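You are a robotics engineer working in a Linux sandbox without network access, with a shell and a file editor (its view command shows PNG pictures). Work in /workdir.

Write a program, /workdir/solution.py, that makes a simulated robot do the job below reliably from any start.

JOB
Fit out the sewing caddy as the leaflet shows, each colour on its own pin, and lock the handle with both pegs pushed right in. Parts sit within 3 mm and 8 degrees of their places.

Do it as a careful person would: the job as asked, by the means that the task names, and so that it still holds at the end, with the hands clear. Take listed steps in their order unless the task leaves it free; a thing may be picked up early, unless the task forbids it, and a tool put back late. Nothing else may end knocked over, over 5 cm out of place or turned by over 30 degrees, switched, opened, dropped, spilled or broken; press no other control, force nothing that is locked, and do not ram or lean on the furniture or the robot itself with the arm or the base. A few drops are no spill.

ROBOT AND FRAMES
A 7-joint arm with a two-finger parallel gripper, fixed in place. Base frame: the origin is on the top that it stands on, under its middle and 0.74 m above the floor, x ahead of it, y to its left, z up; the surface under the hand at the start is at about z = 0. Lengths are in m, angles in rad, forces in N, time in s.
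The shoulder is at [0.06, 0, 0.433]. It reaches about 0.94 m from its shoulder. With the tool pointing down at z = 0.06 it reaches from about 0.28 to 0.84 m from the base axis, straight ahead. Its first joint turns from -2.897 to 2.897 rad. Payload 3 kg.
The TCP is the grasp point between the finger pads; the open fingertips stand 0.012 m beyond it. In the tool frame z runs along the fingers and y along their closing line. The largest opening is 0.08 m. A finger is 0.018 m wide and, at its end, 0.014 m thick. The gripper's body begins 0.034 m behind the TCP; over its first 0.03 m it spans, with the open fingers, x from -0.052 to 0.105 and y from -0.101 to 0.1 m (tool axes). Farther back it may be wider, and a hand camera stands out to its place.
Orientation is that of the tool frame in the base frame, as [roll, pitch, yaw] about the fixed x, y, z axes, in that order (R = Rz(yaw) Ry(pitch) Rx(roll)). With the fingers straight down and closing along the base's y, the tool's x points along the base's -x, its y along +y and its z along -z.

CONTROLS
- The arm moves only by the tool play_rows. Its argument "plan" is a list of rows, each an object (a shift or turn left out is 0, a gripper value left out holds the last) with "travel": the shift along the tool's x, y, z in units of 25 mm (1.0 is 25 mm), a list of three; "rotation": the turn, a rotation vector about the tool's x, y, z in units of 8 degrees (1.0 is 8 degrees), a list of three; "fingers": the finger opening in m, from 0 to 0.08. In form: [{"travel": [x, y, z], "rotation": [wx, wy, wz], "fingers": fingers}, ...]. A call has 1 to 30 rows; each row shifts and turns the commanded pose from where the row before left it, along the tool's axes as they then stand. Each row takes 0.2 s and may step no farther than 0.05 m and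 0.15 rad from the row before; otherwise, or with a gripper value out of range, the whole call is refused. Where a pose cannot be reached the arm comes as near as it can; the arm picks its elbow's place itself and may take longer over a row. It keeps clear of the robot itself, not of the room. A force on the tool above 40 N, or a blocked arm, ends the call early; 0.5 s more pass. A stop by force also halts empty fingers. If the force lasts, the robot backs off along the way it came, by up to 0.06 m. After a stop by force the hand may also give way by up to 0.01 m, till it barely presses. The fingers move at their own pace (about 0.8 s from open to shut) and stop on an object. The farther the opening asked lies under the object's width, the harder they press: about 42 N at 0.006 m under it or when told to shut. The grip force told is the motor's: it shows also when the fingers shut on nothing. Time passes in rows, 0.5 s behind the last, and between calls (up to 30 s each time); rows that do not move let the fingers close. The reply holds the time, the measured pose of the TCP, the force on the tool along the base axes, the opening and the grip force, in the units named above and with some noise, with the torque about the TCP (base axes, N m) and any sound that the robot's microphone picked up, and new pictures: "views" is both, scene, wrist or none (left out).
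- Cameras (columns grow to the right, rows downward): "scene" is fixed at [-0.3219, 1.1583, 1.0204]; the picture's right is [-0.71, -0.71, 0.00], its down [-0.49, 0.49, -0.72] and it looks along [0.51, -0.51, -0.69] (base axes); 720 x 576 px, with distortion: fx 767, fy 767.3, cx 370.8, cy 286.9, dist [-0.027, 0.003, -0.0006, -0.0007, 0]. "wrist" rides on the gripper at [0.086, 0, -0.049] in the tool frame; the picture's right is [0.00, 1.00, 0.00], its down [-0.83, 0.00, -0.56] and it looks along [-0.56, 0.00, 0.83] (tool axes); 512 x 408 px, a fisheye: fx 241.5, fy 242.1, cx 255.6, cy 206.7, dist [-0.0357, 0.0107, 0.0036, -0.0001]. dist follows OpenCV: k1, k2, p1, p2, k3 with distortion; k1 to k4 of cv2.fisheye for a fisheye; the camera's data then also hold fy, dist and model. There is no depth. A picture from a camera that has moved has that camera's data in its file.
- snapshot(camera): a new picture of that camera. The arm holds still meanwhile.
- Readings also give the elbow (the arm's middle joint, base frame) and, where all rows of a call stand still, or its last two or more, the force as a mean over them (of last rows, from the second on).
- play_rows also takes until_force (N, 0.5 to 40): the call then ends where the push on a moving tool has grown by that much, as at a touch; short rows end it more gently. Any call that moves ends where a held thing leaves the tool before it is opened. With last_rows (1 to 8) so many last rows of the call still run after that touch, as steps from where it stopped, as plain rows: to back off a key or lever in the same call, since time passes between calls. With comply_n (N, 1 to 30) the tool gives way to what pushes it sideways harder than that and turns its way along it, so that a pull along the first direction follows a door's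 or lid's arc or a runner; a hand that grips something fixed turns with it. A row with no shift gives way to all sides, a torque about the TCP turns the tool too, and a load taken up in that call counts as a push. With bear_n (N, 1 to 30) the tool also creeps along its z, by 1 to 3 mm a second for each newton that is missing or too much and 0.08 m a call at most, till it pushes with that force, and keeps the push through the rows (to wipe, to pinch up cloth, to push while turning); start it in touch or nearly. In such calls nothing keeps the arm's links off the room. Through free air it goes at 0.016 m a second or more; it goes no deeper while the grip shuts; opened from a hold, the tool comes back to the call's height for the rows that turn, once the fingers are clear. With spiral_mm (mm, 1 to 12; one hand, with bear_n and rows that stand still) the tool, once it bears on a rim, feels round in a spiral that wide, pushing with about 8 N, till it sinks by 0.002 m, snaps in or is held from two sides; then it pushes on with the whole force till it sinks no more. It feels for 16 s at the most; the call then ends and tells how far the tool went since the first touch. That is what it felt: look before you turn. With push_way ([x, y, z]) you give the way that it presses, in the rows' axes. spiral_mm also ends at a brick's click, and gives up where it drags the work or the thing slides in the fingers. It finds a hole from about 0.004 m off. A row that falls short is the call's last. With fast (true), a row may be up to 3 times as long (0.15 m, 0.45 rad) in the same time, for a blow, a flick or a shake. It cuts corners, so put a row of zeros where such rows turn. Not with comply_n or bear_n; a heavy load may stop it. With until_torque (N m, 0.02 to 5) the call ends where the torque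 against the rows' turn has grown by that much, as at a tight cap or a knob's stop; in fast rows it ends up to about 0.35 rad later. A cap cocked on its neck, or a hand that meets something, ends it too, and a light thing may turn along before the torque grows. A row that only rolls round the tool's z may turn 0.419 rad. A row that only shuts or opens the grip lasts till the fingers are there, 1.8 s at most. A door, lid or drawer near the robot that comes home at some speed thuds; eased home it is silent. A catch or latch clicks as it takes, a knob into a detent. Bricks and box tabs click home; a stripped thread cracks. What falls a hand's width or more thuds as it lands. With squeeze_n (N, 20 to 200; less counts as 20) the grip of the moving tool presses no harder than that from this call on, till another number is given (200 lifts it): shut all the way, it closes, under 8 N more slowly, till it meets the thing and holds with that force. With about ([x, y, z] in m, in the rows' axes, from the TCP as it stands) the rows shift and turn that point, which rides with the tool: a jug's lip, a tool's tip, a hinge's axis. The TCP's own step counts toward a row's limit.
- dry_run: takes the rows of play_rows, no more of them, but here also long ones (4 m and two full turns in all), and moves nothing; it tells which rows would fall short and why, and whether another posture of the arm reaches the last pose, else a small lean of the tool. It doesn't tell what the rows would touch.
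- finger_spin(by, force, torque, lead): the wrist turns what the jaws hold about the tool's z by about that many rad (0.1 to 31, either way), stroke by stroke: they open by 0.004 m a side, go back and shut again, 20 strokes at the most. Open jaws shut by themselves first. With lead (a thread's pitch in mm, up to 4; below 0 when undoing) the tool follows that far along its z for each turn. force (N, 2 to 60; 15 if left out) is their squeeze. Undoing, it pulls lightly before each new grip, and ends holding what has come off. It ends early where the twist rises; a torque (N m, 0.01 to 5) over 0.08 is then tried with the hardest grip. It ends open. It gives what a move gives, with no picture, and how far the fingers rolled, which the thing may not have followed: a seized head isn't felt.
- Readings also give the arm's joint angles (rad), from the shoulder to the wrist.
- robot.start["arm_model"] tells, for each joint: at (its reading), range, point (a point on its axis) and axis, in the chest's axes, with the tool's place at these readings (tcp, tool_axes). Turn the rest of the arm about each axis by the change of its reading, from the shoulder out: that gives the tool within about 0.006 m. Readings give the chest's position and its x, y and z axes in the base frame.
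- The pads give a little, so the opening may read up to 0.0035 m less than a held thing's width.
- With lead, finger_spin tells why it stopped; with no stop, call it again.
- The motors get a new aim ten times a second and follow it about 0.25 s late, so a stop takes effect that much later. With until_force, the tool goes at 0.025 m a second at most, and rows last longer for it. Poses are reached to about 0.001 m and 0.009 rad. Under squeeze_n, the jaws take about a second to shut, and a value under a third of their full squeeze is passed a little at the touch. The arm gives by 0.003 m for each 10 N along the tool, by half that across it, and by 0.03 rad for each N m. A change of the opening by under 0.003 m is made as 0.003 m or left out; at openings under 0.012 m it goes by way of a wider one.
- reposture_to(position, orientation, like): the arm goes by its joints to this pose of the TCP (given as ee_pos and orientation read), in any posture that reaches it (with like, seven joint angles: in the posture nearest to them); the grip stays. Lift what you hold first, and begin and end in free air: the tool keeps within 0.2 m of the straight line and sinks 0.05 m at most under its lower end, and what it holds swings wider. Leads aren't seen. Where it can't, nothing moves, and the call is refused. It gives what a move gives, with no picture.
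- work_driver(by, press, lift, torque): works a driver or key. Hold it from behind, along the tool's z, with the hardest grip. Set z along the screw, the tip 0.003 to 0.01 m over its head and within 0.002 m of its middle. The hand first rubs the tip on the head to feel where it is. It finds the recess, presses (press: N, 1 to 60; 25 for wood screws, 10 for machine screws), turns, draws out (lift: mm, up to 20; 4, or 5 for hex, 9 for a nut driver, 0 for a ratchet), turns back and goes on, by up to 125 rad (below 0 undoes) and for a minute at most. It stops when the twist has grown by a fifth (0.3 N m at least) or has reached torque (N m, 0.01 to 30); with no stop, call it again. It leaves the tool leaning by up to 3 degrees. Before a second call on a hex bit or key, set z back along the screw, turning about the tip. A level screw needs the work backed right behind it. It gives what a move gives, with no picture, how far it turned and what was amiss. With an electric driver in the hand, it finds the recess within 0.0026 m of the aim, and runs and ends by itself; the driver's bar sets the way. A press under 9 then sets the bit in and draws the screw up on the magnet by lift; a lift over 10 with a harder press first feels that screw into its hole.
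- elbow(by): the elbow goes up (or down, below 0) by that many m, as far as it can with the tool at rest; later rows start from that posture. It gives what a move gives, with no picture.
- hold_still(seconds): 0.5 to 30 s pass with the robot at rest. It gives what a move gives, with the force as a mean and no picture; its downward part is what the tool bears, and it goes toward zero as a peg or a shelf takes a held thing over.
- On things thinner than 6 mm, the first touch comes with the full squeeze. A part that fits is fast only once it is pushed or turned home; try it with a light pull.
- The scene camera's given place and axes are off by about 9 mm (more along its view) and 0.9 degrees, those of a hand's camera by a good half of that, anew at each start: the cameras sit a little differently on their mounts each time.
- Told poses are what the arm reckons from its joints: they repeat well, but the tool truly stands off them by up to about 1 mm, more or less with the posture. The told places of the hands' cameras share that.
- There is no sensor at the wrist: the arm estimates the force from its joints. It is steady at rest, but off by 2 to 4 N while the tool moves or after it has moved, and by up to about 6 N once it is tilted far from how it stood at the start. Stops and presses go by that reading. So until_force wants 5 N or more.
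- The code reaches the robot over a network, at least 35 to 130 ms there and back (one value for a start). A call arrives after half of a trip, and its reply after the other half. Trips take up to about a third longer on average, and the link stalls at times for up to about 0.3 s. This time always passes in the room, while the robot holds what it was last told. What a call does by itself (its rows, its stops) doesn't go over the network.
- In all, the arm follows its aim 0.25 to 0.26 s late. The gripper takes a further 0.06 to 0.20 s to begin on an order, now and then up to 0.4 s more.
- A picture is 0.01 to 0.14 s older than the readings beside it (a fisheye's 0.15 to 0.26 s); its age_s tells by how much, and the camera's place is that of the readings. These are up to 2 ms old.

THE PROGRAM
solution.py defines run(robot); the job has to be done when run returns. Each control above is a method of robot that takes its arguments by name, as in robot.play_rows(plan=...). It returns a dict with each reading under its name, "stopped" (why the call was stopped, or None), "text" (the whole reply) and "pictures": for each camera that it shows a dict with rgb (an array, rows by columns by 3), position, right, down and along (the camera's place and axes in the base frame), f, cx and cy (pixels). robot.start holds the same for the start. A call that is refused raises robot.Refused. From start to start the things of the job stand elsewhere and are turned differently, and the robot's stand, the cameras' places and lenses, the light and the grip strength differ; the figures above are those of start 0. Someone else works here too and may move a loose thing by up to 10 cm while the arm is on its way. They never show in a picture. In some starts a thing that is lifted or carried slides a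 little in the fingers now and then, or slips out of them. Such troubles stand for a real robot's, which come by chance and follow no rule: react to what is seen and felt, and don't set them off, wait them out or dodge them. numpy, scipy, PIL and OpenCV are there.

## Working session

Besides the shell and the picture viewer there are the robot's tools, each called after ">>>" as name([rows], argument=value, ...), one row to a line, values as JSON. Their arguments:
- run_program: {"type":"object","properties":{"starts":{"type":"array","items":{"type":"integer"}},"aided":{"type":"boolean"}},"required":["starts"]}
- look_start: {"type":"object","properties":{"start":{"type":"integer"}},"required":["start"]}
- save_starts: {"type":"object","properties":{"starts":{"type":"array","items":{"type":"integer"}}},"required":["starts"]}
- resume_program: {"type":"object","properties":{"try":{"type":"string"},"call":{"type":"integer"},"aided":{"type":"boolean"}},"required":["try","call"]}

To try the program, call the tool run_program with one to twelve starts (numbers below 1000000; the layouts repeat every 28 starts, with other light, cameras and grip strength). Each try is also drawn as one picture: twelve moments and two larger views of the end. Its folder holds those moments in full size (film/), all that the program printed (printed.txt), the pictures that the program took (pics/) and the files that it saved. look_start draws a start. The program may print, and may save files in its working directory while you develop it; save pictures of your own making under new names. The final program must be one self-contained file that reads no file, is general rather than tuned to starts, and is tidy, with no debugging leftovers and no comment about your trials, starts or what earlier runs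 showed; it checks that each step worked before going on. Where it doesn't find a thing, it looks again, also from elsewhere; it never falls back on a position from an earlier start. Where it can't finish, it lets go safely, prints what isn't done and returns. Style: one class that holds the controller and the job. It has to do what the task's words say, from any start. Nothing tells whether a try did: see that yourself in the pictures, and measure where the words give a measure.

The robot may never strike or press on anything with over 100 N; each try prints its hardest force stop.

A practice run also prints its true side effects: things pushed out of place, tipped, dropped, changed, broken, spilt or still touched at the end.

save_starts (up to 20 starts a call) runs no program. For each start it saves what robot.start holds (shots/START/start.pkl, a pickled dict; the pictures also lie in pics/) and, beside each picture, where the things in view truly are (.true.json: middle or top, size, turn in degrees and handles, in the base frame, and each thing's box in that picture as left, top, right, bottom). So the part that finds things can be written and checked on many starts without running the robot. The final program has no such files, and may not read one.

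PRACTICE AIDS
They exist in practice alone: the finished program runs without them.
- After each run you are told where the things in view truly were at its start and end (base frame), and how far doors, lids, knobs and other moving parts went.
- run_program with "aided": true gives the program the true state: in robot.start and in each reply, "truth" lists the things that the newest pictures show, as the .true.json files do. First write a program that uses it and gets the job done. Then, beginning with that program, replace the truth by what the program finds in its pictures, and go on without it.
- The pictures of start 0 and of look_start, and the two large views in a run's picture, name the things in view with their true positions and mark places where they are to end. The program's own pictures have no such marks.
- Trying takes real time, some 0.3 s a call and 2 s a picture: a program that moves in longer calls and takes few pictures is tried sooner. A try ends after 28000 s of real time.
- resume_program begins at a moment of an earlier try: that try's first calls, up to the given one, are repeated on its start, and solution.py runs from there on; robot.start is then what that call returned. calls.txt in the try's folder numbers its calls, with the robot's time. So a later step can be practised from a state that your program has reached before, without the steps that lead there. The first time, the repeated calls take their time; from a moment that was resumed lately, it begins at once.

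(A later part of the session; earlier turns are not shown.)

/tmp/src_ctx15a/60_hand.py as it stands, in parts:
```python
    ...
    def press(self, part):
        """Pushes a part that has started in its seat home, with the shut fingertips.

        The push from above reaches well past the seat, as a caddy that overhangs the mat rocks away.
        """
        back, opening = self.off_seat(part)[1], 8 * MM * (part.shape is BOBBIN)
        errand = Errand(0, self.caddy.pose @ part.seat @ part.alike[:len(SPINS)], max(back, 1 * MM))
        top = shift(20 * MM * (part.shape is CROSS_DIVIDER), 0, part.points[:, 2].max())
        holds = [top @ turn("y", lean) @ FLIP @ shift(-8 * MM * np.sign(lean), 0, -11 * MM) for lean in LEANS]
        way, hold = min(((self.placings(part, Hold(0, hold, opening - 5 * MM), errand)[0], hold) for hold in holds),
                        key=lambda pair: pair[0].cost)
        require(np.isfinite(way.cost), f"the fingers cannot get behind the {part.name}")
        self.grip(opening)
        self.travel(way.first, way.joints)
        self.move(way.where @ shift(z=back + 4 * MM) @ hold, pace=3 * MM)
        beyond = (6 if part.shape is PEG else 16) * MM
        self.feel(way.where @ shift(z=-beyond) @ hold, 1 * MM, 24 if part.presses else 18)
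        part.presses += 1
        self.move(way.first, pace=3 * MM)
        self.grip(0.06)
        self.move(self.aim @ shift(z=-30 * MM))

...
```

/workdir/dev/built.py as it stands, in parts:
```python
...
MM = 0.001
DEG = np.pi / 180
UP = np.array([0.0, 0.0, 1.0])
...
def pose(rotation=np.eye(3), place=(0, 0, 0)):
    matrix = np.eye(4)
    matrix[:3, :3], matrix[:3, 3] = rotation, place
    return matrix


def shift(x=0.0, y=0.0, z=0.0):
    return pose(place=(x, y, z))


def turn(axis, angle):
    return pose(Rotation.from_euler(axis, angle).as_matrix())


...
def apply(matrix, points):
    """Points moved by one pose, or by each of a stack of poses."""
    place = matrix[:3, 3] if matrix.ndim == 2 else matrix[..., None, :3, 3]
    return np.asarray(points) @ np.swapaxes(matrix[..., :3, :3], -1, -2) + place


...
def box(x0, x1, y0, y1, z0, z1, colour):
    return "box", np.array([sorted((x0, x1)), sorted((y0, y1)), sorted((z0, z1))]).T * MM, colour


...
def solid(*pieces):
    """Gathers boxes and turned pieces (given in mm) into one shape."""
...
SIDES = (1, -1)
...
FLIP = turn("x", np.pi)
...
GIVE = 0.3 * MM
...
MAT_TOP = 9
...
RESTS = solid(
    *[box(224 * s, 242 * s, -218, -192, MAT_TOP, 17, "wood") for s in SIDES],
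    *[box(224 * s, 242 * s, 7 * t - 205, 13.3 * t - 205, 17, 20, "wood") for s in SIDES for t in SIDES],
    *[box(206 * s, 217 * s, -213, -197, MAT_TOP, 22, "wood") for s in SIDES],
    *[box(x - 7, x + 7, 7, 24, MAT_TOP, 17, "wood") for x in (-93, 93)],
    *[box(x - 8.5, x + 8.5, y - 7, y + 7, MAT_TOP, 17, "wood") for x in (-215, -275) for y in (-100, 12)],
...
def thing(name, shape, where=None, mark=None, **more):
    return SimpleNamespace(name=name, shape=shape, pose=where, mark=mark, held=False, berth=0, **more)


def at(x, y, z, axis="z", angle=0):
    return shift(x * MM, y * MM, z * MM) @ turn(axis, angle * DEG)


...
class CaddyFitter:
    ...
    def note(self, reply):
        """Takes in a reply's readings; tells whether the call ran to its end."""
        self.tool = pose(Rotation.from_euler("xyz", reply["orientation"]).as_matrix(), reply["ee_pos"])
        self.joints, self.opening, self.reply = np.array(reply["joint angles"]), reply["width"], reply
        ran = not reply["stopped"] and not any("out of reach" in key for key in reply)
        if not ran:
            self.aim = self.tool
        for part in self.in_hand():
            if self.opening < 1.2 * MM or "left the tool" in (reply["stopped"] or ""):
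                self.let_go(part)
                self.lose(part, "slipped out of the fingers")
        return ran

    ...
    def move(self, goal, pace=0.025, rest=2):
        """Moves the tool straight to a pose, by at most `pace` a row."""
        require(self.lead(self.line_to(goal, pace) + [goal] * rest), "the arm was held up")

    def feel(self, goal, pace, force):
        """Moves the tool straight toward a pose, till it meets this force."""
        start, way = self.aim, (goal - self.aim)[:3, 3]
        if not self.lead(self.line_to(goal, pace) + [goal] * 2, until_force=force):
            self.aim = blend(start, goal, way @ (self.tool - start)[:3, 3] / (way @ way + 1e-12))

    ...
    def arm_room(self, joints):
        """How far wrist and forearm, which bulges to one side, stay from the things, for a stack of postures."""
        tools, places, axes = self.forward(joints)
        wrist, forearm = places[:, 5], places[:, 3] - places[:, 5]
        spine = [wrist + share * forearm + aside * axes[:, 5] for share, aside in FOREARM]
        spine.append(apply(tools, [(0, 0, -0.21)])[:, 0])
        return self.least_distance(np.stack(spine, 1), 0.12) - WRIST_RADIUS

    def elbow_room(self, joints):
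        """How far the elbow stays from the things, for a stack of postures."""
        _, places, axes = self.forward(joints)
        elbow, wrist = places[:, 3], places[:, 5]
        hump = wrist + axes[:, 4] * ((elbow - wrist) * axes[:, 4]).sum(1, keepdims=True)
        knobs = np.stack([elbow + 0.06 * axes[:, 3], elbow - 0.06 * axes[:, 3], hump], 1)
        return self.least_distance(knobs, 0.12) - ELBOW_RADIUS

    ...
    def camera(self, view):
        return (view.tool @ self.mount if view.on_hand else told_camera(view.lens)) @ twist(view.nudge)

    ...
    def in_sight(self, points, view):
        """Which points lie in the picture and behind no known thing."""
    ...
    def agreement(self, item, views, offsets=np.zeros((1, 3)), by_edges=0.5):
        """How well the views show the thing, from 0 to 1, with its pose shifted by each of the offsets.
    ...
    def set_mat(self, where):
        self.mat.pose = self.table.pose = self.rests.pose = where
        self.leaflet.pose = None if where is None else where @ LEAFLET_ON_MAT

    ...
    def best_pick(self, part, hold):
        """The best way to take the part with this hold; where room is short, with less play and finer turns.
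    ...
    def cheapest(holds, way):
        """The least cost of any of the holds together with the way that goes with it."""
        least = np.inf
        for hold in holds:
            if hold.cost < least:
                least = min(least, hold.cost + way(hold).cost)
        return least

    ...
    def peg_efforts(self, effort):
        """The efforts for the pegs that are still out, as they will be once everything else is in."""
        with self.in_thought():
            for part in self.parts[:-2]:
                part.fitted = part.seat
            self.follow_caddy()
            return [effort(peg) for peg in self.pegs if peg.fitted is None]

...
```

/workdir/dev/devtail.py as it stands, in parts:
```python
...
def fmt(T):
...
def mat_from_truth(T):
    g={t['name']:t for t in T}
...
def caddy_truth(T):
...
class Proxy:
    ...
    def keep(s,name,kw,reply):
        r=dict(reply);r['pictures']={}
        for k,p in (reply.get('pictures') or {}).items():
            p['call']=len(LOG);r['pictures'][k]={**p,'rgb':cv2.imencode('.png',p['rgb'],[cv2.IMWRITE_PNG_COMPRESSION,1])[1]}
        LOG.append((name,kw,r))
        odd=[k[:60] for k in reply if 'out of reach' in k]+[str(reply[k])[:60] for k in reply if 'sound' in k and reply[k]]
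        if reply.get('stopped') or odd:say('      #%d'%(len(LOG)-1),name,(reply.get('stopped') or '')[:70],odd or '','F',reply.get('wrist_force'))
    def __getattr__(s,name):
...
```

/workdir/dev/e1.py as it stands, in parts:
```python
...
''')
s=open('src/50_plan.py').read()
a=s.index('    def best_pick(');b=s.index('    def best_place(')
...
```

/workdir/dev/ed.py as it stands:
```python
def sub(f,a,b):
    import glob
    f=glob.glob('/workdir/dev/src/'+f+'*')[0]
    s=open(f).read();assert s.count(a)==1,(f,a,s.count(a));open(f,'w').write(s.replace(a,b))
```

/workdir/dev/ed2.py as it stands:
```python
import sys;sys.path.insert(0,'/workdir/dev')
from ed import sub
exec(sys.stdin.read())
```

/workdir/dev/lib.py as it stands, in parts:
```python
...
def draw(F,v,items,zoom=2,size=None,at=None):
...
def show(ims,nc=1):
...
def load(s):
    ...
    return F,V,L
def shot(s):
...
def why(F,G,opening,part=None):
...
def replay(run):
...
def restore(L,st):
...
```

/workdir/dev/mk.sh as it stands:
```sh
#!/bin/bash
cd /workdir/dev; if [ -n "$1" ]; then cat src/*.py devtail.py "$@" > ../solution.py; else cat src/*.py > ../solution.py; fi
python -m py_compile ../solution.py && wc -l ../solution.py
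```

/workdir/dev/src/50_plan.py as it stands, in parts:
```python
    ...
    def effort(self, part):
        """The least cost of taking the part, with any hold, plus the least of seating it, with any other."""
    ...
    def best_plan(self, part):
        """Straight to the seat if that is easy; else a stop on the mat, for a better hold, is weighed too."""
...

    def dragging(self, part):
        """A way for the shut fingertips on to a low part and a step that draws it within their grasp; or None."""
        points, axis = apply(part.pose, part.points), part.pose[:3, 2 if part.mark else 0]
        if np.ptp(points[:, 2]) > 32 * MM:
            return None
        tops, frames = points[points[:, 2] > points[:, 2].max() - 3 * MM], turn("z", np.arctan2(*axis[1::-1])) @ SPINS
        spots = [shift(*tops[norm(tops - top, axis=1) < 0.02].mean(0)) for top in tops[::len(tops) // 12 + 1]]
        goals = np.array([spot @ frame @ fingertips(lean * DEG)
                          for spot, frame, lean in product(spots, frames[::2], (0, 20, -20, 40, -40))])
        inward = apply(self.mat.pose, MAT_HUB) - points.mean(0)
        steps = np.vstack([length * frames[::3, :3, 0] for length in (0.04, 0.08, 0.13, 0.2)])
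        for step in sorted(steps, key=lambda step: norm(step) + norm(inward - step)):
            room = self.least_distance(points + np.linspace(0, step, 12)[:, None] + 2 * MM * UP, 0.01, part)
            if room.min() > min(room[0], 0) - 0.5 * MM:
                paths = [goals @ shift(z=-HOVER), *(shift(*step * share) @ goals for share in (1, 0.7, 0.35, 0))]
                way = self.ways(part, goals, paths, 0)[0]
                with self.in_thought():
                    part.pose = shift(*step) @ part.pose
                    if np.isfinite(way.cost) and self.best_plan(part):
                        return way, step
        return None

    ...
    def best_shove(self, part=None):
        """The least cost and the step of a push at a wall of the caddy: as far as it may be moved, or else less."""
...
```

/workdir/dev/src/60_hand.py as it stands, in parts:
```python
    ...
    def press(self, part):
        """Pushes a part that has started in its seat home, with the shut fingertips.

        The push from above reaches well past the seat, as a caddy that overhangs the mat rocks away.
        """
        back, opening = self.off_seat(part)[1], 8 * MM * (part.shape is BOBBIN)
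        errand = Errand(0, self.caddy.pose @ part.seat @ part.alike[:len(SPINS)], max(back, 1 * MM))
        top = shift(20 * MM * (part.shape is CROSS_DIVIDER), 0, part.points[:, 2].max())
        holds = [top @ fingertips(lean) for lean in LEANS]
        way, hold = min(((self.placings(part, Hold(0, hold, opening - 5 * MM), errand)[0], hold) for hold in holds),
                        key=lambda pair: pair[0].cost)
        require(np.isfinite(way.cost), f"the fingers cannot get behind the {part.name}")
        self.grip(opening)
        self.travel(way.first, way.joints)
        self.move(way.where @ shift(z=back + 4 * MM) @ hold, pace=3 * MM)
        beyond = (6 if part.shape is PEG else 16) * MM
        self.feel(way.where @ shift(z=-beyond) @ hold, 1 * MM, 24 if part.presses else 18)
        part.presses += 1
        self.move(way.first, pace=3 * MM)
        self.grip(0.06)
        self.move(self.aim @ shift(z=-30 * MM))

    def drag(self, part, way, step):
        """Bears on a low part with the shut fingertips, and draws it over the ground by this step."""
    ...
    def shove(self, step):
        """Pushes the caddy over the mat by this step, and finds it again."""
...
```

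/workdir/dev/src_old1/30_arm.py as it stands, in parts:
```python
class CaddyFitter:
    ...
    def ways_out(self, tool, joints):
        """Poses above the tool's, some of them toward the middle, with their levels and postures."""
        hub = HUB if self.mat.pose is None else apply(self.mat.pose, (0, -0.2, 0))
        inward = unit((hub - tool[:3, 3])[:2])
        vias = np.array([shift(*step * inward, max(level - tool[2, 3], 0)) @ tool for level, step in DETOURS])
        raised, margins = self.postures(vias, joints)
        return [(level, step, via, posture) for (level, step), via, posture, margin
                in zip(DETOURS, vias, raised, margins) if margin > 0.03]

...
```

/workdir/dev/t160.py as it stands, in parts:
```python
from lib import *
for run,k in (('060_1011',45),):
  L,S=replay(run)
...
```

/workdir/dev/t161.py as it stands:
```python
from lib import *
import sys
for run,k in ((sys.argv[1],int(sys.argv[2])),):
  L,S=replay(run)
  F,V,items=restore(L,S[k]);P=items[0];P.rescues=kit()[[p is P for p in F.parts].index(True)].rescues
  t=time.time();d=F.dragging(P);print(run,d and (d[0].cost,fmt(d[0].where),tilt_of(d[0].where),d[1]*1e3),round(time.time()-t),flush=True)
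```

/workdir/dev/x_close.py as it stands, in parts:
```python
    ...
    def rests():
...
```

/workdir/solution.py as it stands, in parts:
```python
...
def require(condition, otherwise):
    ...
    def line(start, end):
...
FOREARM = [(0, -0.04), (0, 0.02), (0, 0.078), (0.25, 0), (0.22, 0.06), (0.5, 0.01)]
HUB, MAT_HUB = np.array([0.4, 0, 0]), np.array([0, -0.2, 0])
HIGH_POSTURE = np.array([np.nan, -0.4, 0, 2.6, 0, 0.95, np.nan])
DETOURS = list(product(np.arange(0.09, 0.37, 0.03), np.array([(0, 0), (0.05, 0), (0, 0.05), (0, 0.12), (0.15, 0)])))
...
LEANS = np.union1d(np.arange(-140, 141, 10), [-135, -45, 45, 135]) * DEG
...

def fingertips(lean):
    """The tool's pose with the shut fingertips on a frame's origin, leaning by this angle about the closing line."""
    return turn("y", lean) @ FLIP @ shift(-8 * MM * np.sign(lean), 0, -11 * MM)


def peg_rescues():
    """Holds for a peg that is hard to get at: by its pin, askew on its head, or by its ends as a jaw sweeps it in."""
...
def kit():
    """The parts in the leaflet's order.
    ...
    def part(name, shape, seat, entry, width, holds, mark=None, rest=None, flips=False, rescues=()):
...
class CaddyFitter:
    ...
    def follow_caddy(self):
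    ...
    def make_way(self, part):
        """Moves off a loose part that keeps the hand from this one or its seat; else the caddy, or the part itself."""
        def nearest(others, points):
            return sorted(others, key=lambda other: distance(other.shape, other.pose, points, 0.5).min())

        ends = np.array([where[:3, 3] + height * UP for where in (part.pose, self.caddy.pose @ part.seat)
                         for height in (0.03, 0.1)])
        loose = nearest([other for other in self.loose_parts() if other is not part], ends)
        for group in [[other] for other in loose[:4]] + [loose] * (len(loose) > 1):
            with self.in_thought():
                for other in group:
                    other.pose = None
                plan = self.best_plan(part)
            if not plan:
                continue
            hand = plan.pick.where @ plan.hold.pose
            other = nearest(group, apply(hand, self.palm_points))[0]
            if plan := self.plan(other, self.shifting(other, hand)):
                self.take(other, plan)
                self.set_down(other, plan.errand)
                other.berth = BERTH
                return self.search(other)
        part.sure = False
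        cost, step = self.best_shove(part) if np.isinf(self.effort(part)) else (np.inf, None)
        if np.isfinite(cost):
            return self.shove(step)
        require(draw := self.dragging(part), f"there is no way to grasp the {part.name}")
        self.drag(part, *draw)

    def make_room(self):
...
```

```bash
cd /workdir/dev; cat > t162.py <<'E'
from lib import *
L,S=replay('062_1011')
for a in (3,):
  for n in range(a,a+8):
    name,kw,r=L[n];print(n,name,len(kw.get('plan',[])),np.array(r.get('ee_pos',0))*1e3,r.get('wrist_force'),r.get('width'),(r.get('stopped') or '')[:240],np.round(r.get('joint angles',[0]*4)[3],2))
print(L[6][2]['text'][:900]);print(L[6][1])
E
OMP_NUM_THREADS=1 python t162.py
```

```text
3 reposture_to 0 [289.6 750.   89.7] [-0.3, -1.9, 0.7] 0.0  0.96
4 play_rows 3 [289.5 750.5  88.6] [-0.5, -1.1, 1.2] 0.0  0.96
5 play_rows 17 [311.6 750.6  36. ] [-1.5, 1.6, 0.3] 0.0  0.66
6 play_rows 8 [311.1 750.9  34.9] [-1.4, -0.8, 1.0] 0.0 stopped in row 4: the force on the tool changed by as much as was asked; the commanded pose now lies on the row's line, as far along as the tool got 0.65
7 play_rows 16 [271.3 750.9  34.7] [-0.3, -0.2, 0.0] 0.0  0.82
8 play_rows 7 [270.9 750.8  42.8] [-0.4, -0.9, -1.0] 0.0  0.86
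9 play_rows 4 [256.9 750.5  80.6] [-0.8, -1.5, 0.3] 0.0  1.0
10 play_rows 1 [256.8 750.4  80.4] [-0.7, -1.5, 0.2] 0.0799  1.0
time: 452.8
ee_pos: [0.3111, 0.7509, 0.0349]
orientation: [-3.142, -0.345, 0.0]
wrist_force: [-1.4, -0.8, 1.0]
torque: [0.04, -0.1, 0.24]
width: 0.0
gripper_force: 24.3
joint angles: [1.3, 1.504, 0.017, 0.651, -0.438, 0.937, -1.588]
elbow: [0.1439, 0.3091, 0.3719]
joints allow a turn about the tool's z of: [3.84, -2.094]
chest position: [-0.0002, -0.0001, 0.433]
chest axes: [[1.0, 0.0, 0.0], [0.0, 1.0, 0.0], [0.0, 0.0, 1.0]]
stopped in row 4: the force on the tool changed by as much as was asked; the commanded pose now lies on the row's line, as far along as the tool got
{'plan': [{'travel': [-0.023029, 0.0, 0.063273], 'rotation': [-0.0, -0.0, -0.0]}, {'travel': [-0.023029, 0.0, 0.063273], 'rotation': [-0.0, -0.0, -0.0]}, {'travel': [-0.023029, 0.0, 0.063273], 'rotation': [-0.0, -0.0, -0.0]}, {'travel': [-0.023029, 0.0, 0.063273], 'rotation': [-0.0, -0.0, -0.0]}, {'travel': [-0.023029, 0.0, 0.063273], 'rotation': [-0.0, -0.0, -0.0]}, {'travel': [-0.023029, 0.0, 0.063273], 'rotation': [-0.0, -0.0, -0.0]}, {'travel': [0.0, 0.0, 0.0], 'rotation': [0.0, -0.0, -0.0]}, {'travel': [0.0, 0.0, 0.0], 'rotation': [-0.0, -0.0, -0.0]}], 'until_force': 16}
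```

```bash
cd /workdir/dev; cat > t162.py <<'E'
from lib import *
L,S=replay('061_1011')
for n in (17,18,19,20,21,62,63,64,65,108,109,110,111):
    name,kw,r=L[n];print(n,np.array(r.get('ee_pos',0))*1e3,r.get('wrist_force'),r.get('torque'))
F,V,items=restore(L,S[4]);P=items[0]
G=at(311.6,750.4,27.6)@turn('y',-20*DEG)@FLIP
print(why(F,G,0,P));print(fmt(F.caddy.pose))
j=np.array([L[18][2]['joint angles']]);print(F.arm_room(j),F.elbow_room(j))
E
OMP_NUM_THREADS=1 python t162.py; ls /workdir/runs/062_start1011/film
```

```text
17 [289.6 750.4  89. ] [0.0, -0.9, 1.1] [-0.12, 0.04, 0.21]
18 [310.1 750.7  34.3] [-4.4, -1.6, 3.5] [-0.11, -0.24, 0.27]
19 [310.4 750.8  34.5] [-1.6, -0.3, 0.6] [-0.05, -0.28, 0.24]
20 [310.5 750.8  34.4] [-3.7, 1.1, 2.4] [0.0, -0.25, 0.26]
21 [270.9 750.8  33.1] [0.8, -0.1, 0.8] [-0.12, 0.05, 0.32]
62 [311.6 750.4  33.7] [-1.1, -3.5, 2.0] [0.05, -0.1, 0.14]
63 [311.8 750.4  33.6] [0.3, -0.5, -0.2] [-0.01, -0.07, 0.18]
64 [311.6 750.4  33.6] [-0.7, -3.7, 2.5] [-0.01, -0.08, 0.19]
65 [271.2 750.8  32.1] [-0.5, 0.7, 0.1] [-0.08, -0.16, 0.16]
108 [311.2 749.9  32.5] [-1.2, 0.0, 0.5] [-0.23, -0.27, 0.22]
109 [311.3 750.3  31.4] [-0.4, -0.5, 0.5] [-0.14, -0.19, 0.32]
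110 [311.3 750.3  31.4] [-1.4, -3.9, 3.2] [-0.14, -0.16, 0.32]
111 [270.6 750.4  30.2] [0.2, 0.1, -0.5] [-0.2, -0.04, 0.23]
m0.13 q4 0.60 palm/caddy 4@[-20 101 -45]
[278.38 500.1    9.53  -0.05  -0.02 -89.99]
[0.06] [0.03]
00_420s.png
01_420s.png
02_442s.png
03_442s.png
04_442s.png
05_467s.png
06_467s.png
07_518s.png
08_518s.png
09_518s.png
10_518s.png
11_518s.png
```

```bash
cd /workdir/dev; python ed2.py <<'E'
sub('60_','''        self.feel(shift(z=-7 * GIVE) @ way.where, 2 * MM, 16)
''','''        self.move(shift(z=-7 * GIVE) @ way.where, pace=2 * MM)
''')
E
./mk.sh x_case.py
```

```text
1976 ../solution.py
```

>>> resume_program(try="060_start1011", call=155, aided=true)

```text
start 1011: the program ran to its end; ended at 517 s after 23 calls; force stops 0; side effects: none; picture: runs/063_start1011/film.png
truly, at the start (base frame, m): sewing caddy middle [0.278, 0.5, 0.042], turned -90.0 degrees; long divider middle [0.433, 0.5, 0.027], turned -90.0 degrees; cross divider middle [0.373, 0.775, 0.027], turned 0.0 degrees; cross divider middle [0.373, 0.715, 0.027], turned 0.0 degrees; red cotton reel middle [0.338, 0.248, 0.035], turned -179.0 degrees; orange cotton reel middle [0.093, 0.266, 0.026], turned 37.0 degrees; yellow cotton reel middle [0.439, 0.21, 0.035], turned -28.0 degrees; green cotton reel middle [0.285, 0.312, 0.035], turned 175.0 degrees; blue cotton reel middle [0.288, 0.225, 0.035], turned -90.0 degrees; purple cotton reel middle [0.433, 0.332, 0.035], turned -35.0 degrees; wound bobbin middle [0.385, 0.175, 0.015], turned 65.0 degrees; pincushion middle [0.213, 0.185, 0.038], turned -90.0 degrees; needle case middle [0.336, 0.199, 0.046], turned -55.0 degrees; steel thimble middle [0.337, 0.141, 0.021], turned 171.0 degrees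; carrying handle middle [0.328, 0.838, 0.072], turned 0.0 degrees; locking peg middle [0.108, 0.732, 0.009], turned -17.0 degrees
truly, at the end (base frame, m): sewing caddy middle [0.278, 0.5, 0.042], turned -90.0 degrees; long divider middle [0.278, 0.5, 0.047], turned -90.0 degrees; cross divider middle [0.366, 0.745, 0.012], turned 0.0 degrees; cross divider middle [0.278, 0.458, 0.047], turned 0.0 degrees; red cotton reel middle [0.338, 0.248, 0.035], turned -179.0 degrees; orange cotton reel middle [0.093, 0.266, 0.026], turned 37.0 degrees; yellow cotton reel middle [0.439, 0.21, 0.035], turned -28.0 degrees; green cotton reel middle [0.285, 0.312, 0.035], turned 175.0 degrees; blue cotton reel middle [0.288, 0.225, 0.035], turned -90.0 degrees; purple cotton reel middle [0.433, 0.332, 0.035], turned -35.0 degrees; wound bobbin middle [0.385, 0.175, 0.015], turned 65.0 degrees; pincushion middle [0.213, 0.185, 0.038], turned -90.0 degrees; needle case middle [0.336, 0.199, 0.046], turned -55.0 degrees; steel thimble middle [0.337, 0.141, 0.021], turned 171.0 degrees; carrying handle middle [0.424, 0.562, 0.042], turned -90.0 degrees; locking peg middle [0.108, 0.732, 0.009], turned -17.0 degrees
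[0.2788, 0.7886, 0.2163] [2.695, -0.063, 1.401] None
no good
```

```bash
cd /workdir/dev; ./mk.sh; cut -c1-200 $(ls -d /workdir/runs/*_start1011 | tail -1)/trace.txt | head -60; cat > t162.py <<'E'
from lib import *
L,S=replay('063_1011')
for n in range(4,10):
    name,kw,r=L[n];print(n,np.array(r.get('ee_pos',0))*1e3,r.get('wrist_force'),r.get('torque'))
E
OMP_NUM_THREADS=1 python t162.py
```

```text
1856 ../solution.py
  plan cross divider cpu 1 None
  plan cross divider cpu 4 cost 23.3 hold [-76.  13.  18.  90.  -0.  18.] pick cost 4.4 tilt 18 errand 7.0
  drag cross divider [311.6 750.4  27.6 180.  -20.   -0.1] [-40.    0.1   0. ] #1 t421 s0
   -> [330.8 745.   11.6]
  search cross divider #9 t459 s1
    found s2 cpu 33
      cross divider 0.67 err[ 0.1  0.4 -0.1] tilt 87/90 dyaw 0.1
END #24 t517 cpu 59 rss 644
4 [289.6 751.   89. ] [-0.8, 0.0, 1.2] [-0.13, -0.1, 0.24]
5 [311.2 750.7  36.1] [0.3, -0.3, 0.8] [-0.22, -0.11, 0.15]
6 [310.9 752.9  34.7] [-7.2, -22.8, 22.8] [-0.08, -0.15, 0.17]
7 [271.4 750.7  25.8] [0.0, -0.6, -1.0] [0.02, -0.2, 0.06]
8 [271.3 750.4  33.7] [-0.3, 0.8, -1.4] [-0.24, -0.07, 0.01]
9 [256.9 750.6  71.5] [-0.9, -0.8, -0.7] [-0.03, -0.05, 0.27]
```

```bash
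cd /workdir/dev; cat > t162.py <<'E'
from lib import *
L,S=replay('063_1011');F,V,items=restore(L,S[0]);print(F.limits.T)
for n in range(4,10):
    name,kw,r=L[n];print(n,np.array(r.get('ee_pos',0))*1e3,r.get('wrist_force'),r.get('joint angles'),r.get('elbow'))
print(L[6][2]['text'])
for run in sorted(glob.glob('/workdir/runs/0[56]*/log.pkl'))[-14:]:
    L,S=pickle.load(open(run,'rb'));Q=[(r['joint angles'][1],n,r['wrist_force'],r['joint angles'][0]) for n,(_,_,r) in enumerate(L) if 'joint angles' in r]
    print(run[14:28],sorted(Q)[-2:])
E
OMP_NUM_THREADS=1 python t162.py
```

```text
[[-2.86 -1.73 -2.86  0.47 -2.86 -0.58 -3.65]
 [ 2.86  1.73  2.86  3.04  2.86  3.12  2.08]]
4 [289.6 751.   89. ] [-0.8, 0.0, 1.2] [1.342, 1.265, -0.019, 0.951, -0.421, 0.89, -1.541] [0.1349, 0.3169, 0.449]
5 [311.2 750.7  36.1] [0.3, -0.3, 0.8] [1.314, 1.497, -0.017, 0.66, -0.405, 0.935, -1.593] [0.1429, 0.31, 0.3741]
6 [310.9 752.9  34.7] [-7.2, -22.8, 22.8] [1.316, 1.553, -0.014, 0.56, -0.393, 0.976, -1.614] [0.1409, 0.307, 0.3561]
7 [271.4 750.7  25.8] [0.0, -0.6, -1.0] [1.363, 1.449, -0.017, 0.775, -0.422, 0.892, -1.515] [0.1279, 0.3161, 0.3899]
8 [271.3 750.4  33.7] [-0.3, 0.8, -1.4] [1.363, 1.417, -0.017, 0.813, -0.426, 0.885, -1.511] [0.128, 0.3181, 0.4001]
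9 [256.9 750.6  71.5] [-0.9, -0.8, -0.7] [1.379, 1.276, -0.012, 0.976, -0.44, 0.873, -1.482] [0.1231, 0.3199, 0.446]
time: 452.0
ee_pos: [0.3109, 0.7529, 0.0347]
orientation: [3.14, -0.347, 0.002]
wrist_force: [-7.2, -22.8, 22.8]
mean force: [-6.82, -22.52, 22.9]
torque: [-0.08, -0.15, 0.17]
width: 0.0
gripper_force: 24.6
joint angles: [1.316, 1.553, -0.014, 0.56, -0.393, 0.976, -1.614]
elbow: [0.1409, 0.307, 0.3561]
joints allow a turn about the tool's z of: [3.84, -2.094]
chest position: [-0.0003, -0.0003, 0.433]
chest axes: [[1.0, 0.0, 0.0002], [0.0, 1.0, 0.0006], [-0.0002, -0.0006, 1.0]]
055_start1000/ [(1.464, 52, [-2.0, -1.9, 2.4], -0.267), (1.464, 53, [-2.0, -1.9, 2.4], -0.267)]
057_start1000/ [(1.421, 123, [0.1, 0.3, 0.0], -0.396), (1.421, 124, [0.1, 0.3, 0.1], -0.396)]
057_start1004/ [(1.501, 118, [-1.1, 0.4, 0.8], 1.309), (1.504, 119, [-0.7, 1.4, 1.7], 1.311)]
057_start1005/ [(0.984, 6, [0.3, -1.1, -0.9], -0.311), (0.984, 7, [0.3, -1.2, -0.9], -0.311)]
057_start1006/ [(1.422, 118, [-1.2, -1.8, 0.5], -0.384), (1.422, 119, [-1.5, -1.6, 1.0], -0.384)]
057_start405/l [(1.508, 116, [-0.4, -0.2, 0.1], 1.285), (1.51, 117, [-0.2, 0.5, 0.0], 1.285)]
057_start406/l [(1.449, 230, [-1.3, -2.7, 5.6], -0.15), (1.454, 231, [-1.1, -3.4, 2.7], -0.155)]
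057_start407/l [(1.388, 120, [-0.3, -0.8, 0.2], -0.403), (1.388, 121, [-0.8, -0.6, 0.4], -0.403)]
057_start408/l [(1.574, 118, [-0.9, -0.9, 1.6], 1.292), (1.578, 119, [-0.2, 4.7, 0.2], 1.292)]
060_start1011/ [(1.497, 138, [0.2, -0.8, -0.2], 1.314), (1.501, 139, [0.3, 2.1, 0.3], 1.314)]
060_start1015/ [(1.119, 86, [-1.6, -0.5, 0.5], 1.093), (1.121, 87, [-1.7, -1.0, 0.9], 1.094)]
061_start1011/ [(1.525, 43, [-0.9, 0.1, -0.3], 1.227), (1.525, 44, [-0.9, 0.1, -0.3], 1.227)]
062_start1011/ [(1.494, 5, [-1.5, 1.6, 0.3], 1.3), (1.504, 6, [-1.4, -0.8, 1.0], 1.3)]
063_start1011/ [(1.497, 5, [0.3, -0.3, 0.8], 1.314), (1.553, 6, [-7.2, -22.8, 22.8], 1.316)]
```

```bash
cd /workdir/dev; cat > t163.py <<'E'
from lib import *
L,S=replay('063_1011');F,V,items=restore(L,S[2])
c=apply(F.mat.pose,(-.26,-.09,.015))
show([draw(F,v,[F.rests,items[0]],5,480,c) for v in V],2)
E
OMP_NUM_THREADS=1 python t163.py
```

```text
(no output)
```

View /workdir/pics/a.png

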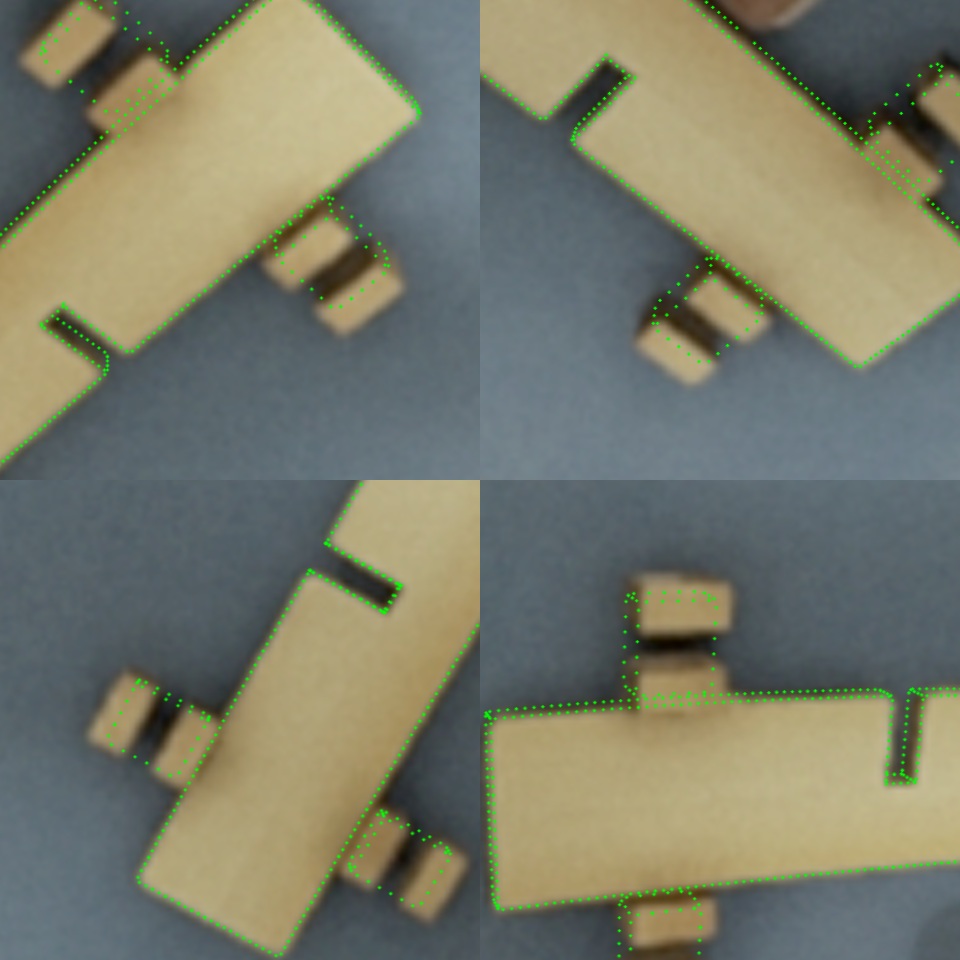

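```bash
cd /workdir/dev; cat > t164.py <<'E'
from lib import *
L,S=replay('063_1011');F,V,items=restore(L,S[2])
def make(w,h,y0,hl,x0):
    return solid(*[box(x+3.3*s,x+w*s,y-hl,y+hl,9,h,'wood') for x in (x0+30,x0-30) for y in (-44.5-y0,-44.5+y0) for s in SIDES])
p=[11,22,56,7,-245]
def sc(p):
    it=thing('r',make(*p),F.mat.pose,mark=('wood',0));it.shape.radius=.02
    return F.agreement(it,V,by_edges=1)[0]
F.rests.pose=None
for it in range(3):
    for k in range(5):
        c=[]
        for d in np.arange(-3,3.1,.5):
            q=list(p);q[k]+=d;c.append((sc(q),q))
        b,p=max(c)
    print(b,p)
c=apply(F.mat.pose,(-.26,-.09,.015));R=thing('r',make(*p),F.mat.pose)
c2=apply(F.mat.pose,(-.093,.015,.015))
R2=thing('r',solid(*[box(x-7,x+7,15.5+3.3*s,15.5+p[0]*s,9,p[1],'wood') for x in (-93,93) for s in SIDES]),F.mat.pose)
ims=[draw(F,v,[R],4,320,c) for v in V]
L,S=replay('060_1011');F,V,items=restore(L,S[1]);F.rests.pose=None
for x in (-.093,.093):
    c2=apply(F.mat.pose,(x,.015,.015))
    W=sorted([v for v in V if F.in_sight(c2[None]+.012*UP,v)[0]],key=lambda v:norm(F.camera(v)[:3,3]-c2))[:2]
    ims+=[draw(F,v,[R2],5,320,c2) for v in W]
show(ims,4)
E
OMP_NUM_THREADS=1 python t164.py
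```

```text
Traceback (most recent call last):
  File "/workdir/dev/t164.py", line 14, in <module>
    q=list(p);q[k]+=d;c.append((sc(q),q))
                                ~~^^^
  File "/workdir/dev/t164.py", line 7, in sc
    it=thing('r',make(*p),F.mat.pose,mark=('wood',0));it.shape.radius=.02
                                                      ^^^^^^^^^^^^^^^
AttributeError: can't set attribute
```

View /workdir/pics/a.png

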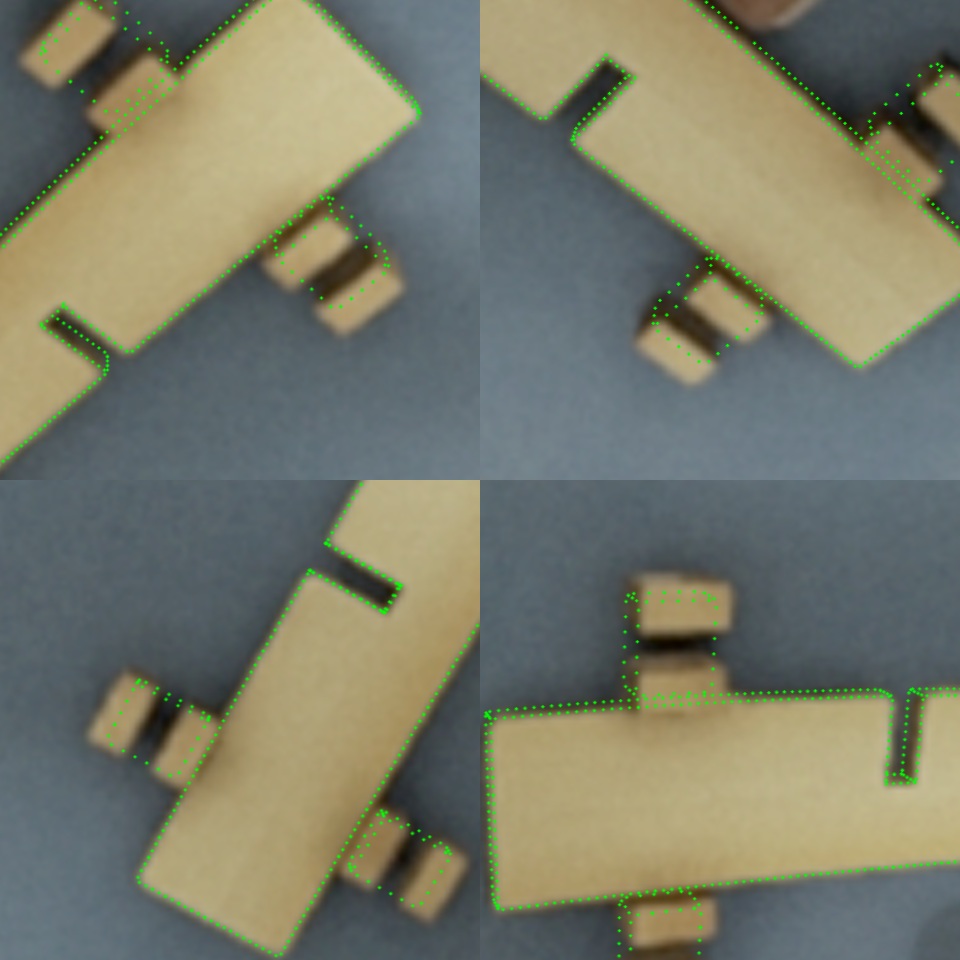

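```bash
cd /workdir/dev; sed -i "s/;it.shape.radius=.02/;it.shape=it.shape._replace(radius=.02)/" t164.py; OMP_NUM_THREADS=1 python t164.py
```

```text
0.3838179818012159 [np.float64(12.0), np.float64(20.0), np.float64(55.0), np.float64(7.5), np.float64(-245.5)]
0.3838179818012159 [np.float64(12.0), np.float64(20.0), np.float64(55.0), np.float64(7.5), np.float64(-245.5)]
0.3838179818012159 [np.float64(12.0), np.float64(20.0), np.float64(55.0), np.float64(7.5), np.float64(-245.5)]
```

View /workdir/pics/a.png

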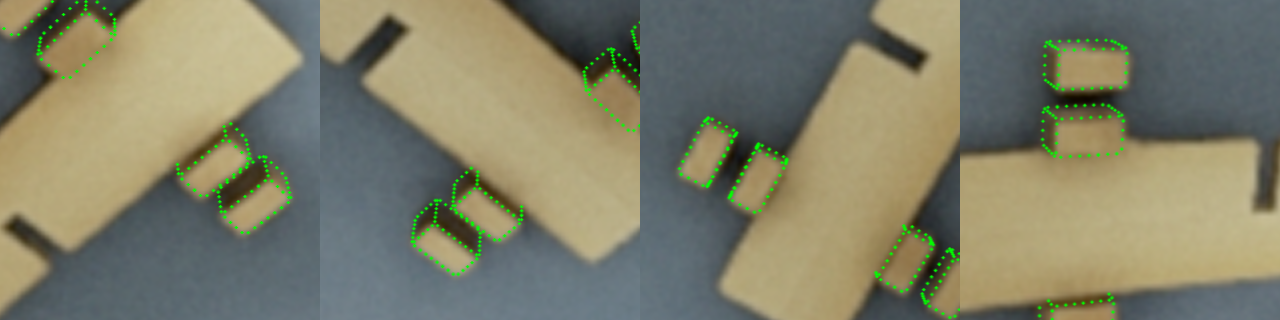

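```bash
cd /workdir/dev; python ed2.py <<'E'
sub('20_','''    *[box(x - 7, x + 7, 7, 24, MAT_TOP, 17, "wood") for x in (-93, 93)],
    *[box(x - 8.5, x + 8.5, y - 7, y + 7, MAT_TOP, 17, "wood") for x in (-215, -275) for y in (-100, 12)],
''','''    *[box(x - 7.5, x + 7.5, 4, 27, MAT_TOP, 20, "wood") for x in (-93, 93)],
    *[box(x - 11.5, x + 11.5, y - 7.5, y + 7.5, MAT_TOP, 20, "wood") for x in (-215.5, -275.5) for y in (-99.5, 10.5)],
''')
E
cat > t165.py <<'E'
from lib import *
OLD=solid(
    *[box(224 * s, 242 * s, -218, -192, MAT_TOP, 17, "wood") for s in SIDES],
    *[box(224 * s, 242 * s, 7 * t - 205, 13.3 * t - 205, 17, 20, "wood") for s in SIDES for t in SIDES],
    *[box(206 * s, 217 * s, -213, -197, MAT_TOP, 22, "wood") for s in SIDES],
    *[box(x - 7, x + 7, 7, 24, MAT_TOP, 17, "wood") for x in (-93, 93)],
    *[box(x - 8.5, x + 8.5, y - 7, y + 7, MAT_TOP, 17, "wood") for x in (-215, -275) for y in (-100, 12)],
    *[box(-352, -324, y - 12, y + 12, MAT_TOP, 27, "wood") for y in (-230, 51)],
    *[box(340 + 11.5 * s, 340 + 17 * s, -6.5, 27.5, MAT_TOP, 25, "wood") for s in SIDES],
    *[box(323, 357, 10.5 + 11.5 * s, 10.5 + 17 * s, MAT_TOP, 25, "wood") for s in SIDES])
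for n in range(28):
    try:F,T,st=shot(n);F.set_mat(mat_from_truth(T));F.caddy.pose=caddy_truth(T)
    except Exception as e:print(n,'skip',e);continue
    for p in F.parts:p.pose=None if p.mark else F.mat.pose@p.rest
    out=[]
    for R in (OLD,RESTS):
        F.rests.shape=R
        out.append(F.peg_efforts(F.seating_effort)+[F.cheapest(F.parts[k].holds,lambda h:F.best_pick(F.parts[k],h)) for k in (0,1)])
    a,b=np.array(out);print(n,a,'' if np.allclose(a,b,atol=.05) else b,flush=True)
E
(OMP_NUM_THREADS=1 timeout 400 python t165.py &  OMP_NUM_THREADS=1 timeout 400 python t161.py 060_1011 45; wait) | cut -c1-200
```

```text
060_1011 None 7
0 [1.1  1.41 3.11 0.01] 
1 [1.1  1.4  3.11 0.  ] 
2 [1.1  1.1  3.11 0.  ] 
3 [1.1  1.41 3.11 0.02] 
4 [1.1  1.41 3.11 0.02] 
5 [1.1  1.1  3.11 0.  ] 
6 [1.1  4.93 3.51 0.  ] 
7 [1.1  1.1  3.11 0.  ] 
8 [1.1  1.1  3.11 0.  ] 
9 [1.1  1.41 3.11 0.01] 
10 [1.1  1.1  3.11 0.  ] 
11 [1.1  1.4  3.11 0.02] 
12 [1.1   inf 3.51 0.27] 
13 [1.1  1.41 3.11 0.  ] 
14 [1.1  1.4  3.11 0.  ] [1.21 1.4  3.11 0.  ]
15 [1.1  1.1  3.53 0.  ] 
16 [1.1  1.41 3.11 0.02] 
17 [1.1  1.1  3.11 0.  ] 
18 [1.5  1.1  3.11 0.  ] [2.36 1.1  3.11 0.  ]
19 [2.88 2.86 3.63 0.01] 
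20 [1.1  1.1  3.11 0.  ] 
```

```bash
cd /workdir/dev; cp -r src /tmp/src_drag; python - <<'E'
import re
def cut(f,name):
    s=open(f).read();a=s.index(f'    def {name}(');b=s.index('    def ',a+10);open(f,'w').write(s[:a]+s[b:])
cut('src/50_plan.py','dragging');cut('src/60_hand.py','drag')
E
python ed2.py <<'E'
sub('20_','''def fingertips(lean):
    """The tool's pose with the shut fingertips on a frame's origin, leaning by this angle about the closing line."""
    return turn("y", lean) @ FLIP @ shift(-8 * MM * np.sign(lean), 0, -11 * MM)


''','')
sub('60_','''        holds = [top @ fingertips(lean) for lean in LEANS]
''','''        holds = [top @ turn("y", lean) @ FLIP @ shift(-8 * MM * np.sign(lean), 0, -11 * MM) for lean in LEANS]
''')
sub('70_','''        """Moves off a loose part that keeps the hand from this one or its seat; else the caddy, or the part itself."""
''','''        """Moves off a loose part that keeps the hand from this one or from its seat, or else the caddy."""
''')
sub('70_','''        if np.isfinite(cost):
            return self.shove(step)
        require(draw := self.dragging(part), f"there is no way to grasp the {part.name}")
        self.drag(part, *draw)
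''','''        require(np.isfinite(cost), f"there is no way to grasp the {part.name}")
        self.shove(step)
''')
sub('30_','''apply(self.mat.pose, MAT_HUB)''','''apply(self.mat.pose, (0, -0.2, 0))''')
sub('15_','''HUB, MAT_HUB = np.array([0.4, 0, 0]), np.array([0, -0.2, 0])
''','''HUB = np.array([0.4, 0, 0])
''')
E
./mk.sh; diff /tmp/plain_058.py ../solution.py; awk 'length>120' ../solution.py
cat > t166.py <<'E'
from lib import *
L,S=replay('060_1011')
F,V,items=restore(L,S[45]);P=items[0];P.rescues=kit()[2].rescues;t=time.time()
print(F.effort(P));c,step=F.best_shove(P);print(c,step,time.time()-t,flush=True)
F.caddy.pose=F.caddy.pose@shift(*step*.8);F.follow_caddy();p=F.best_plan(P);print(p and (p.cost,fmt(p.hold.pose),p.pick.cost))
E
sed -i 's/for n in range(28):/for n in range(21,28):/' t165.py
(OMP_NUM_THREADS=1 timeout 200 python t165.py &  OMP_NUM_THREADS=1 timeout 200 python t166.py; wait) | cut -c1-200
```

```text
1815 ../solution.py
449,450c449,450
<     *[box(x - 7, x + 7, 7, 24, MAT_TOP, 17, "wood") for x in (-93, 93)],
<     *[box(x - 8.5, x + 8.5, y - 7, y + 7, MAT_TOP, 17, "wood") for x in (-215, -275) for y in (-100, 12)],
---
>     *[box(x - 7.5, x + 7.5, 4, 27, MAT_TOP, 20, "wood") for x in (-93, 93)],
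>     *[box(x - 11.5, x + 11.5, y - 7.5, y + 7.5, MAT_TOP, 20, "wood") for x in (-215.5, -275.5) for y in (-99.5, 10.5)],
504,507c504,507
<     offsets = [(5, 0), (8.5, 0), (8, 5), (8, -5)]
<     for skew, sweep, s, (back, aside) in product((0, 12, -12), (0, 16, -16), SIDES, offsets):
<         over = grasp(at(aside, 0, 20, "x", 90 * s) @ turn("z", skew * DEG), 0, back)
<         holds.append(Hold(3 + abs(skew) / 6 + abs(sweep) / 8 + abs(aside) / 5, over, 40 * MM,
---
>     offsets = [(5, 0, 0), (8.5, 0, 0), (8, 5, 0), (8, -5, 0), *product([10], (4, -4), (0, 5, -5))]
>     for skew, sweep, s, (back, aside, tip) in product((0, 12, -12), (0, 16, -16), SIDES, offsets):
>         over = grasp(at(aside, 0, 20, "x", 90 * s) @ turn("z", skew * DEG) @ turn("x", tip * DEG), 0, back)
>         holds.append(Hold(3 + abs(skew) / 6 + abs(sweep) / 8 + abs(aside) / 5 + 2 * (back > 9), over, 40 * MM,
513,514c513,514
<     """Holds for a handle that has fallen over: by an arm."""
<     return [Hold(3 + back / 5, grasp(at(140.5 * s, 0, z, "z", 90), lean * t, back), 10 * MM, rough=True)
---
>     """Holds for a handle that has fallen over or leans away: by an arm."""
>     return [Hold(5 + back / 5, grasp(at(140.5 * s, 0, z, "z", 90), lean * t, back), 10 * MM, rough=True)
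521,522c521,522
<     It is pinched across its width. Or, where a finger can get under its top edge, it is rocked up by the
<     closing jaws till it lies flat between them; but not near an end, where it would swivel away.
---
>     It is pinched across its width, far off by a leaning hand. Or, where a finger can get under its top edge, it is
>     rocked up by the closing jaws till it lies flat between them; but not near an end, where it would swivel away.
531a532,533
>     for x, s, t, lean in product((10, 20, 30, *outer), SIDES, SIDES, (18, -18, 28, -28)):
>         holds.append(Hold(6 + x / 80, grasp(at(x * t, 0, 18, "x", 90 * s), lean, 11 + abs(lean) / 7), 36 * MM))
1155c1157
<                    for yaw in range(-21, 22, 3) for roll in (0, 30, -30, 60, -60, 75, -75, 90, -90, 105, -105)]
---
>                    for yaw in range(-21, 22, 3) for s in SIDES for roll in s * np.array([3, 10, 30, 60, 75, 90, 105])]
1339c1341
<         return part.holds + part.rescues * int(part.pose[2, 2] < 0.95)
---
>         return part.holds + part.rescues * int(part.pose[2, 2] < 0.95 or part.shape is HANDLE)
1513c1515
<         """The least cost and the step of a push at one of the caddy's walls, as far as the caddy may be moved."""
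---
>         """The least cost and the step of a push at a wall of the caddy: as far as it may be moved, or else less."""
1516,1517c1518,1523
<         steps = ways * np.maximum(lengths, 0)[:, None]
<         return min(((self.shove_cost(step, part), step) for step in steps), key=lambda pair: pair[0])
---
>         for share in (1, 0.45):
>             steps = share * ways * np.maximum(lengths, 0)[:, None]
>             best = min(((self.shove_cost(step, part), step) for step in steps), key=lambda pair: pair[0])
>             if np.isfinite(best[0]):
>                 break
>         return best
21 [1.1  1.1  3.11 0.  ] 
inf
21.97260305435784 [0.   0.04 0.  ] 28.44892954826355
22 [1.1  1.1  3.11 0.  ] 
(np.float64(23.48525477390038), array([-79.04,  13.24,  18.  ,  90.  ,   0.  ,  28.  ]), np.float64(4.157541117034882))
23 [1.1  1.1  3.11 0.  ] 
24 [2.88 1.1  4.39 0.02] 
25 [2.88 1.1  5.11 0.  ] 
26 [1.1  1.1  3.11 0.  ] 
27 [1.1  1.1  3.11 0.  ] 
```

```bash
cd /workdir/dev; ./mk.sh; cp ../solution.py /tmp/plain_064.py; rm -rf /tmp/src_ctx15b; cp -r src /tmp/src_ctx15b; python -m pyflakes ../solution.py 2>&1 | head; grep -c "truth\|pickle" ../solution.py
```

```text
1815 ../solution.py
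python3.13: No module named pyflakes
0
```

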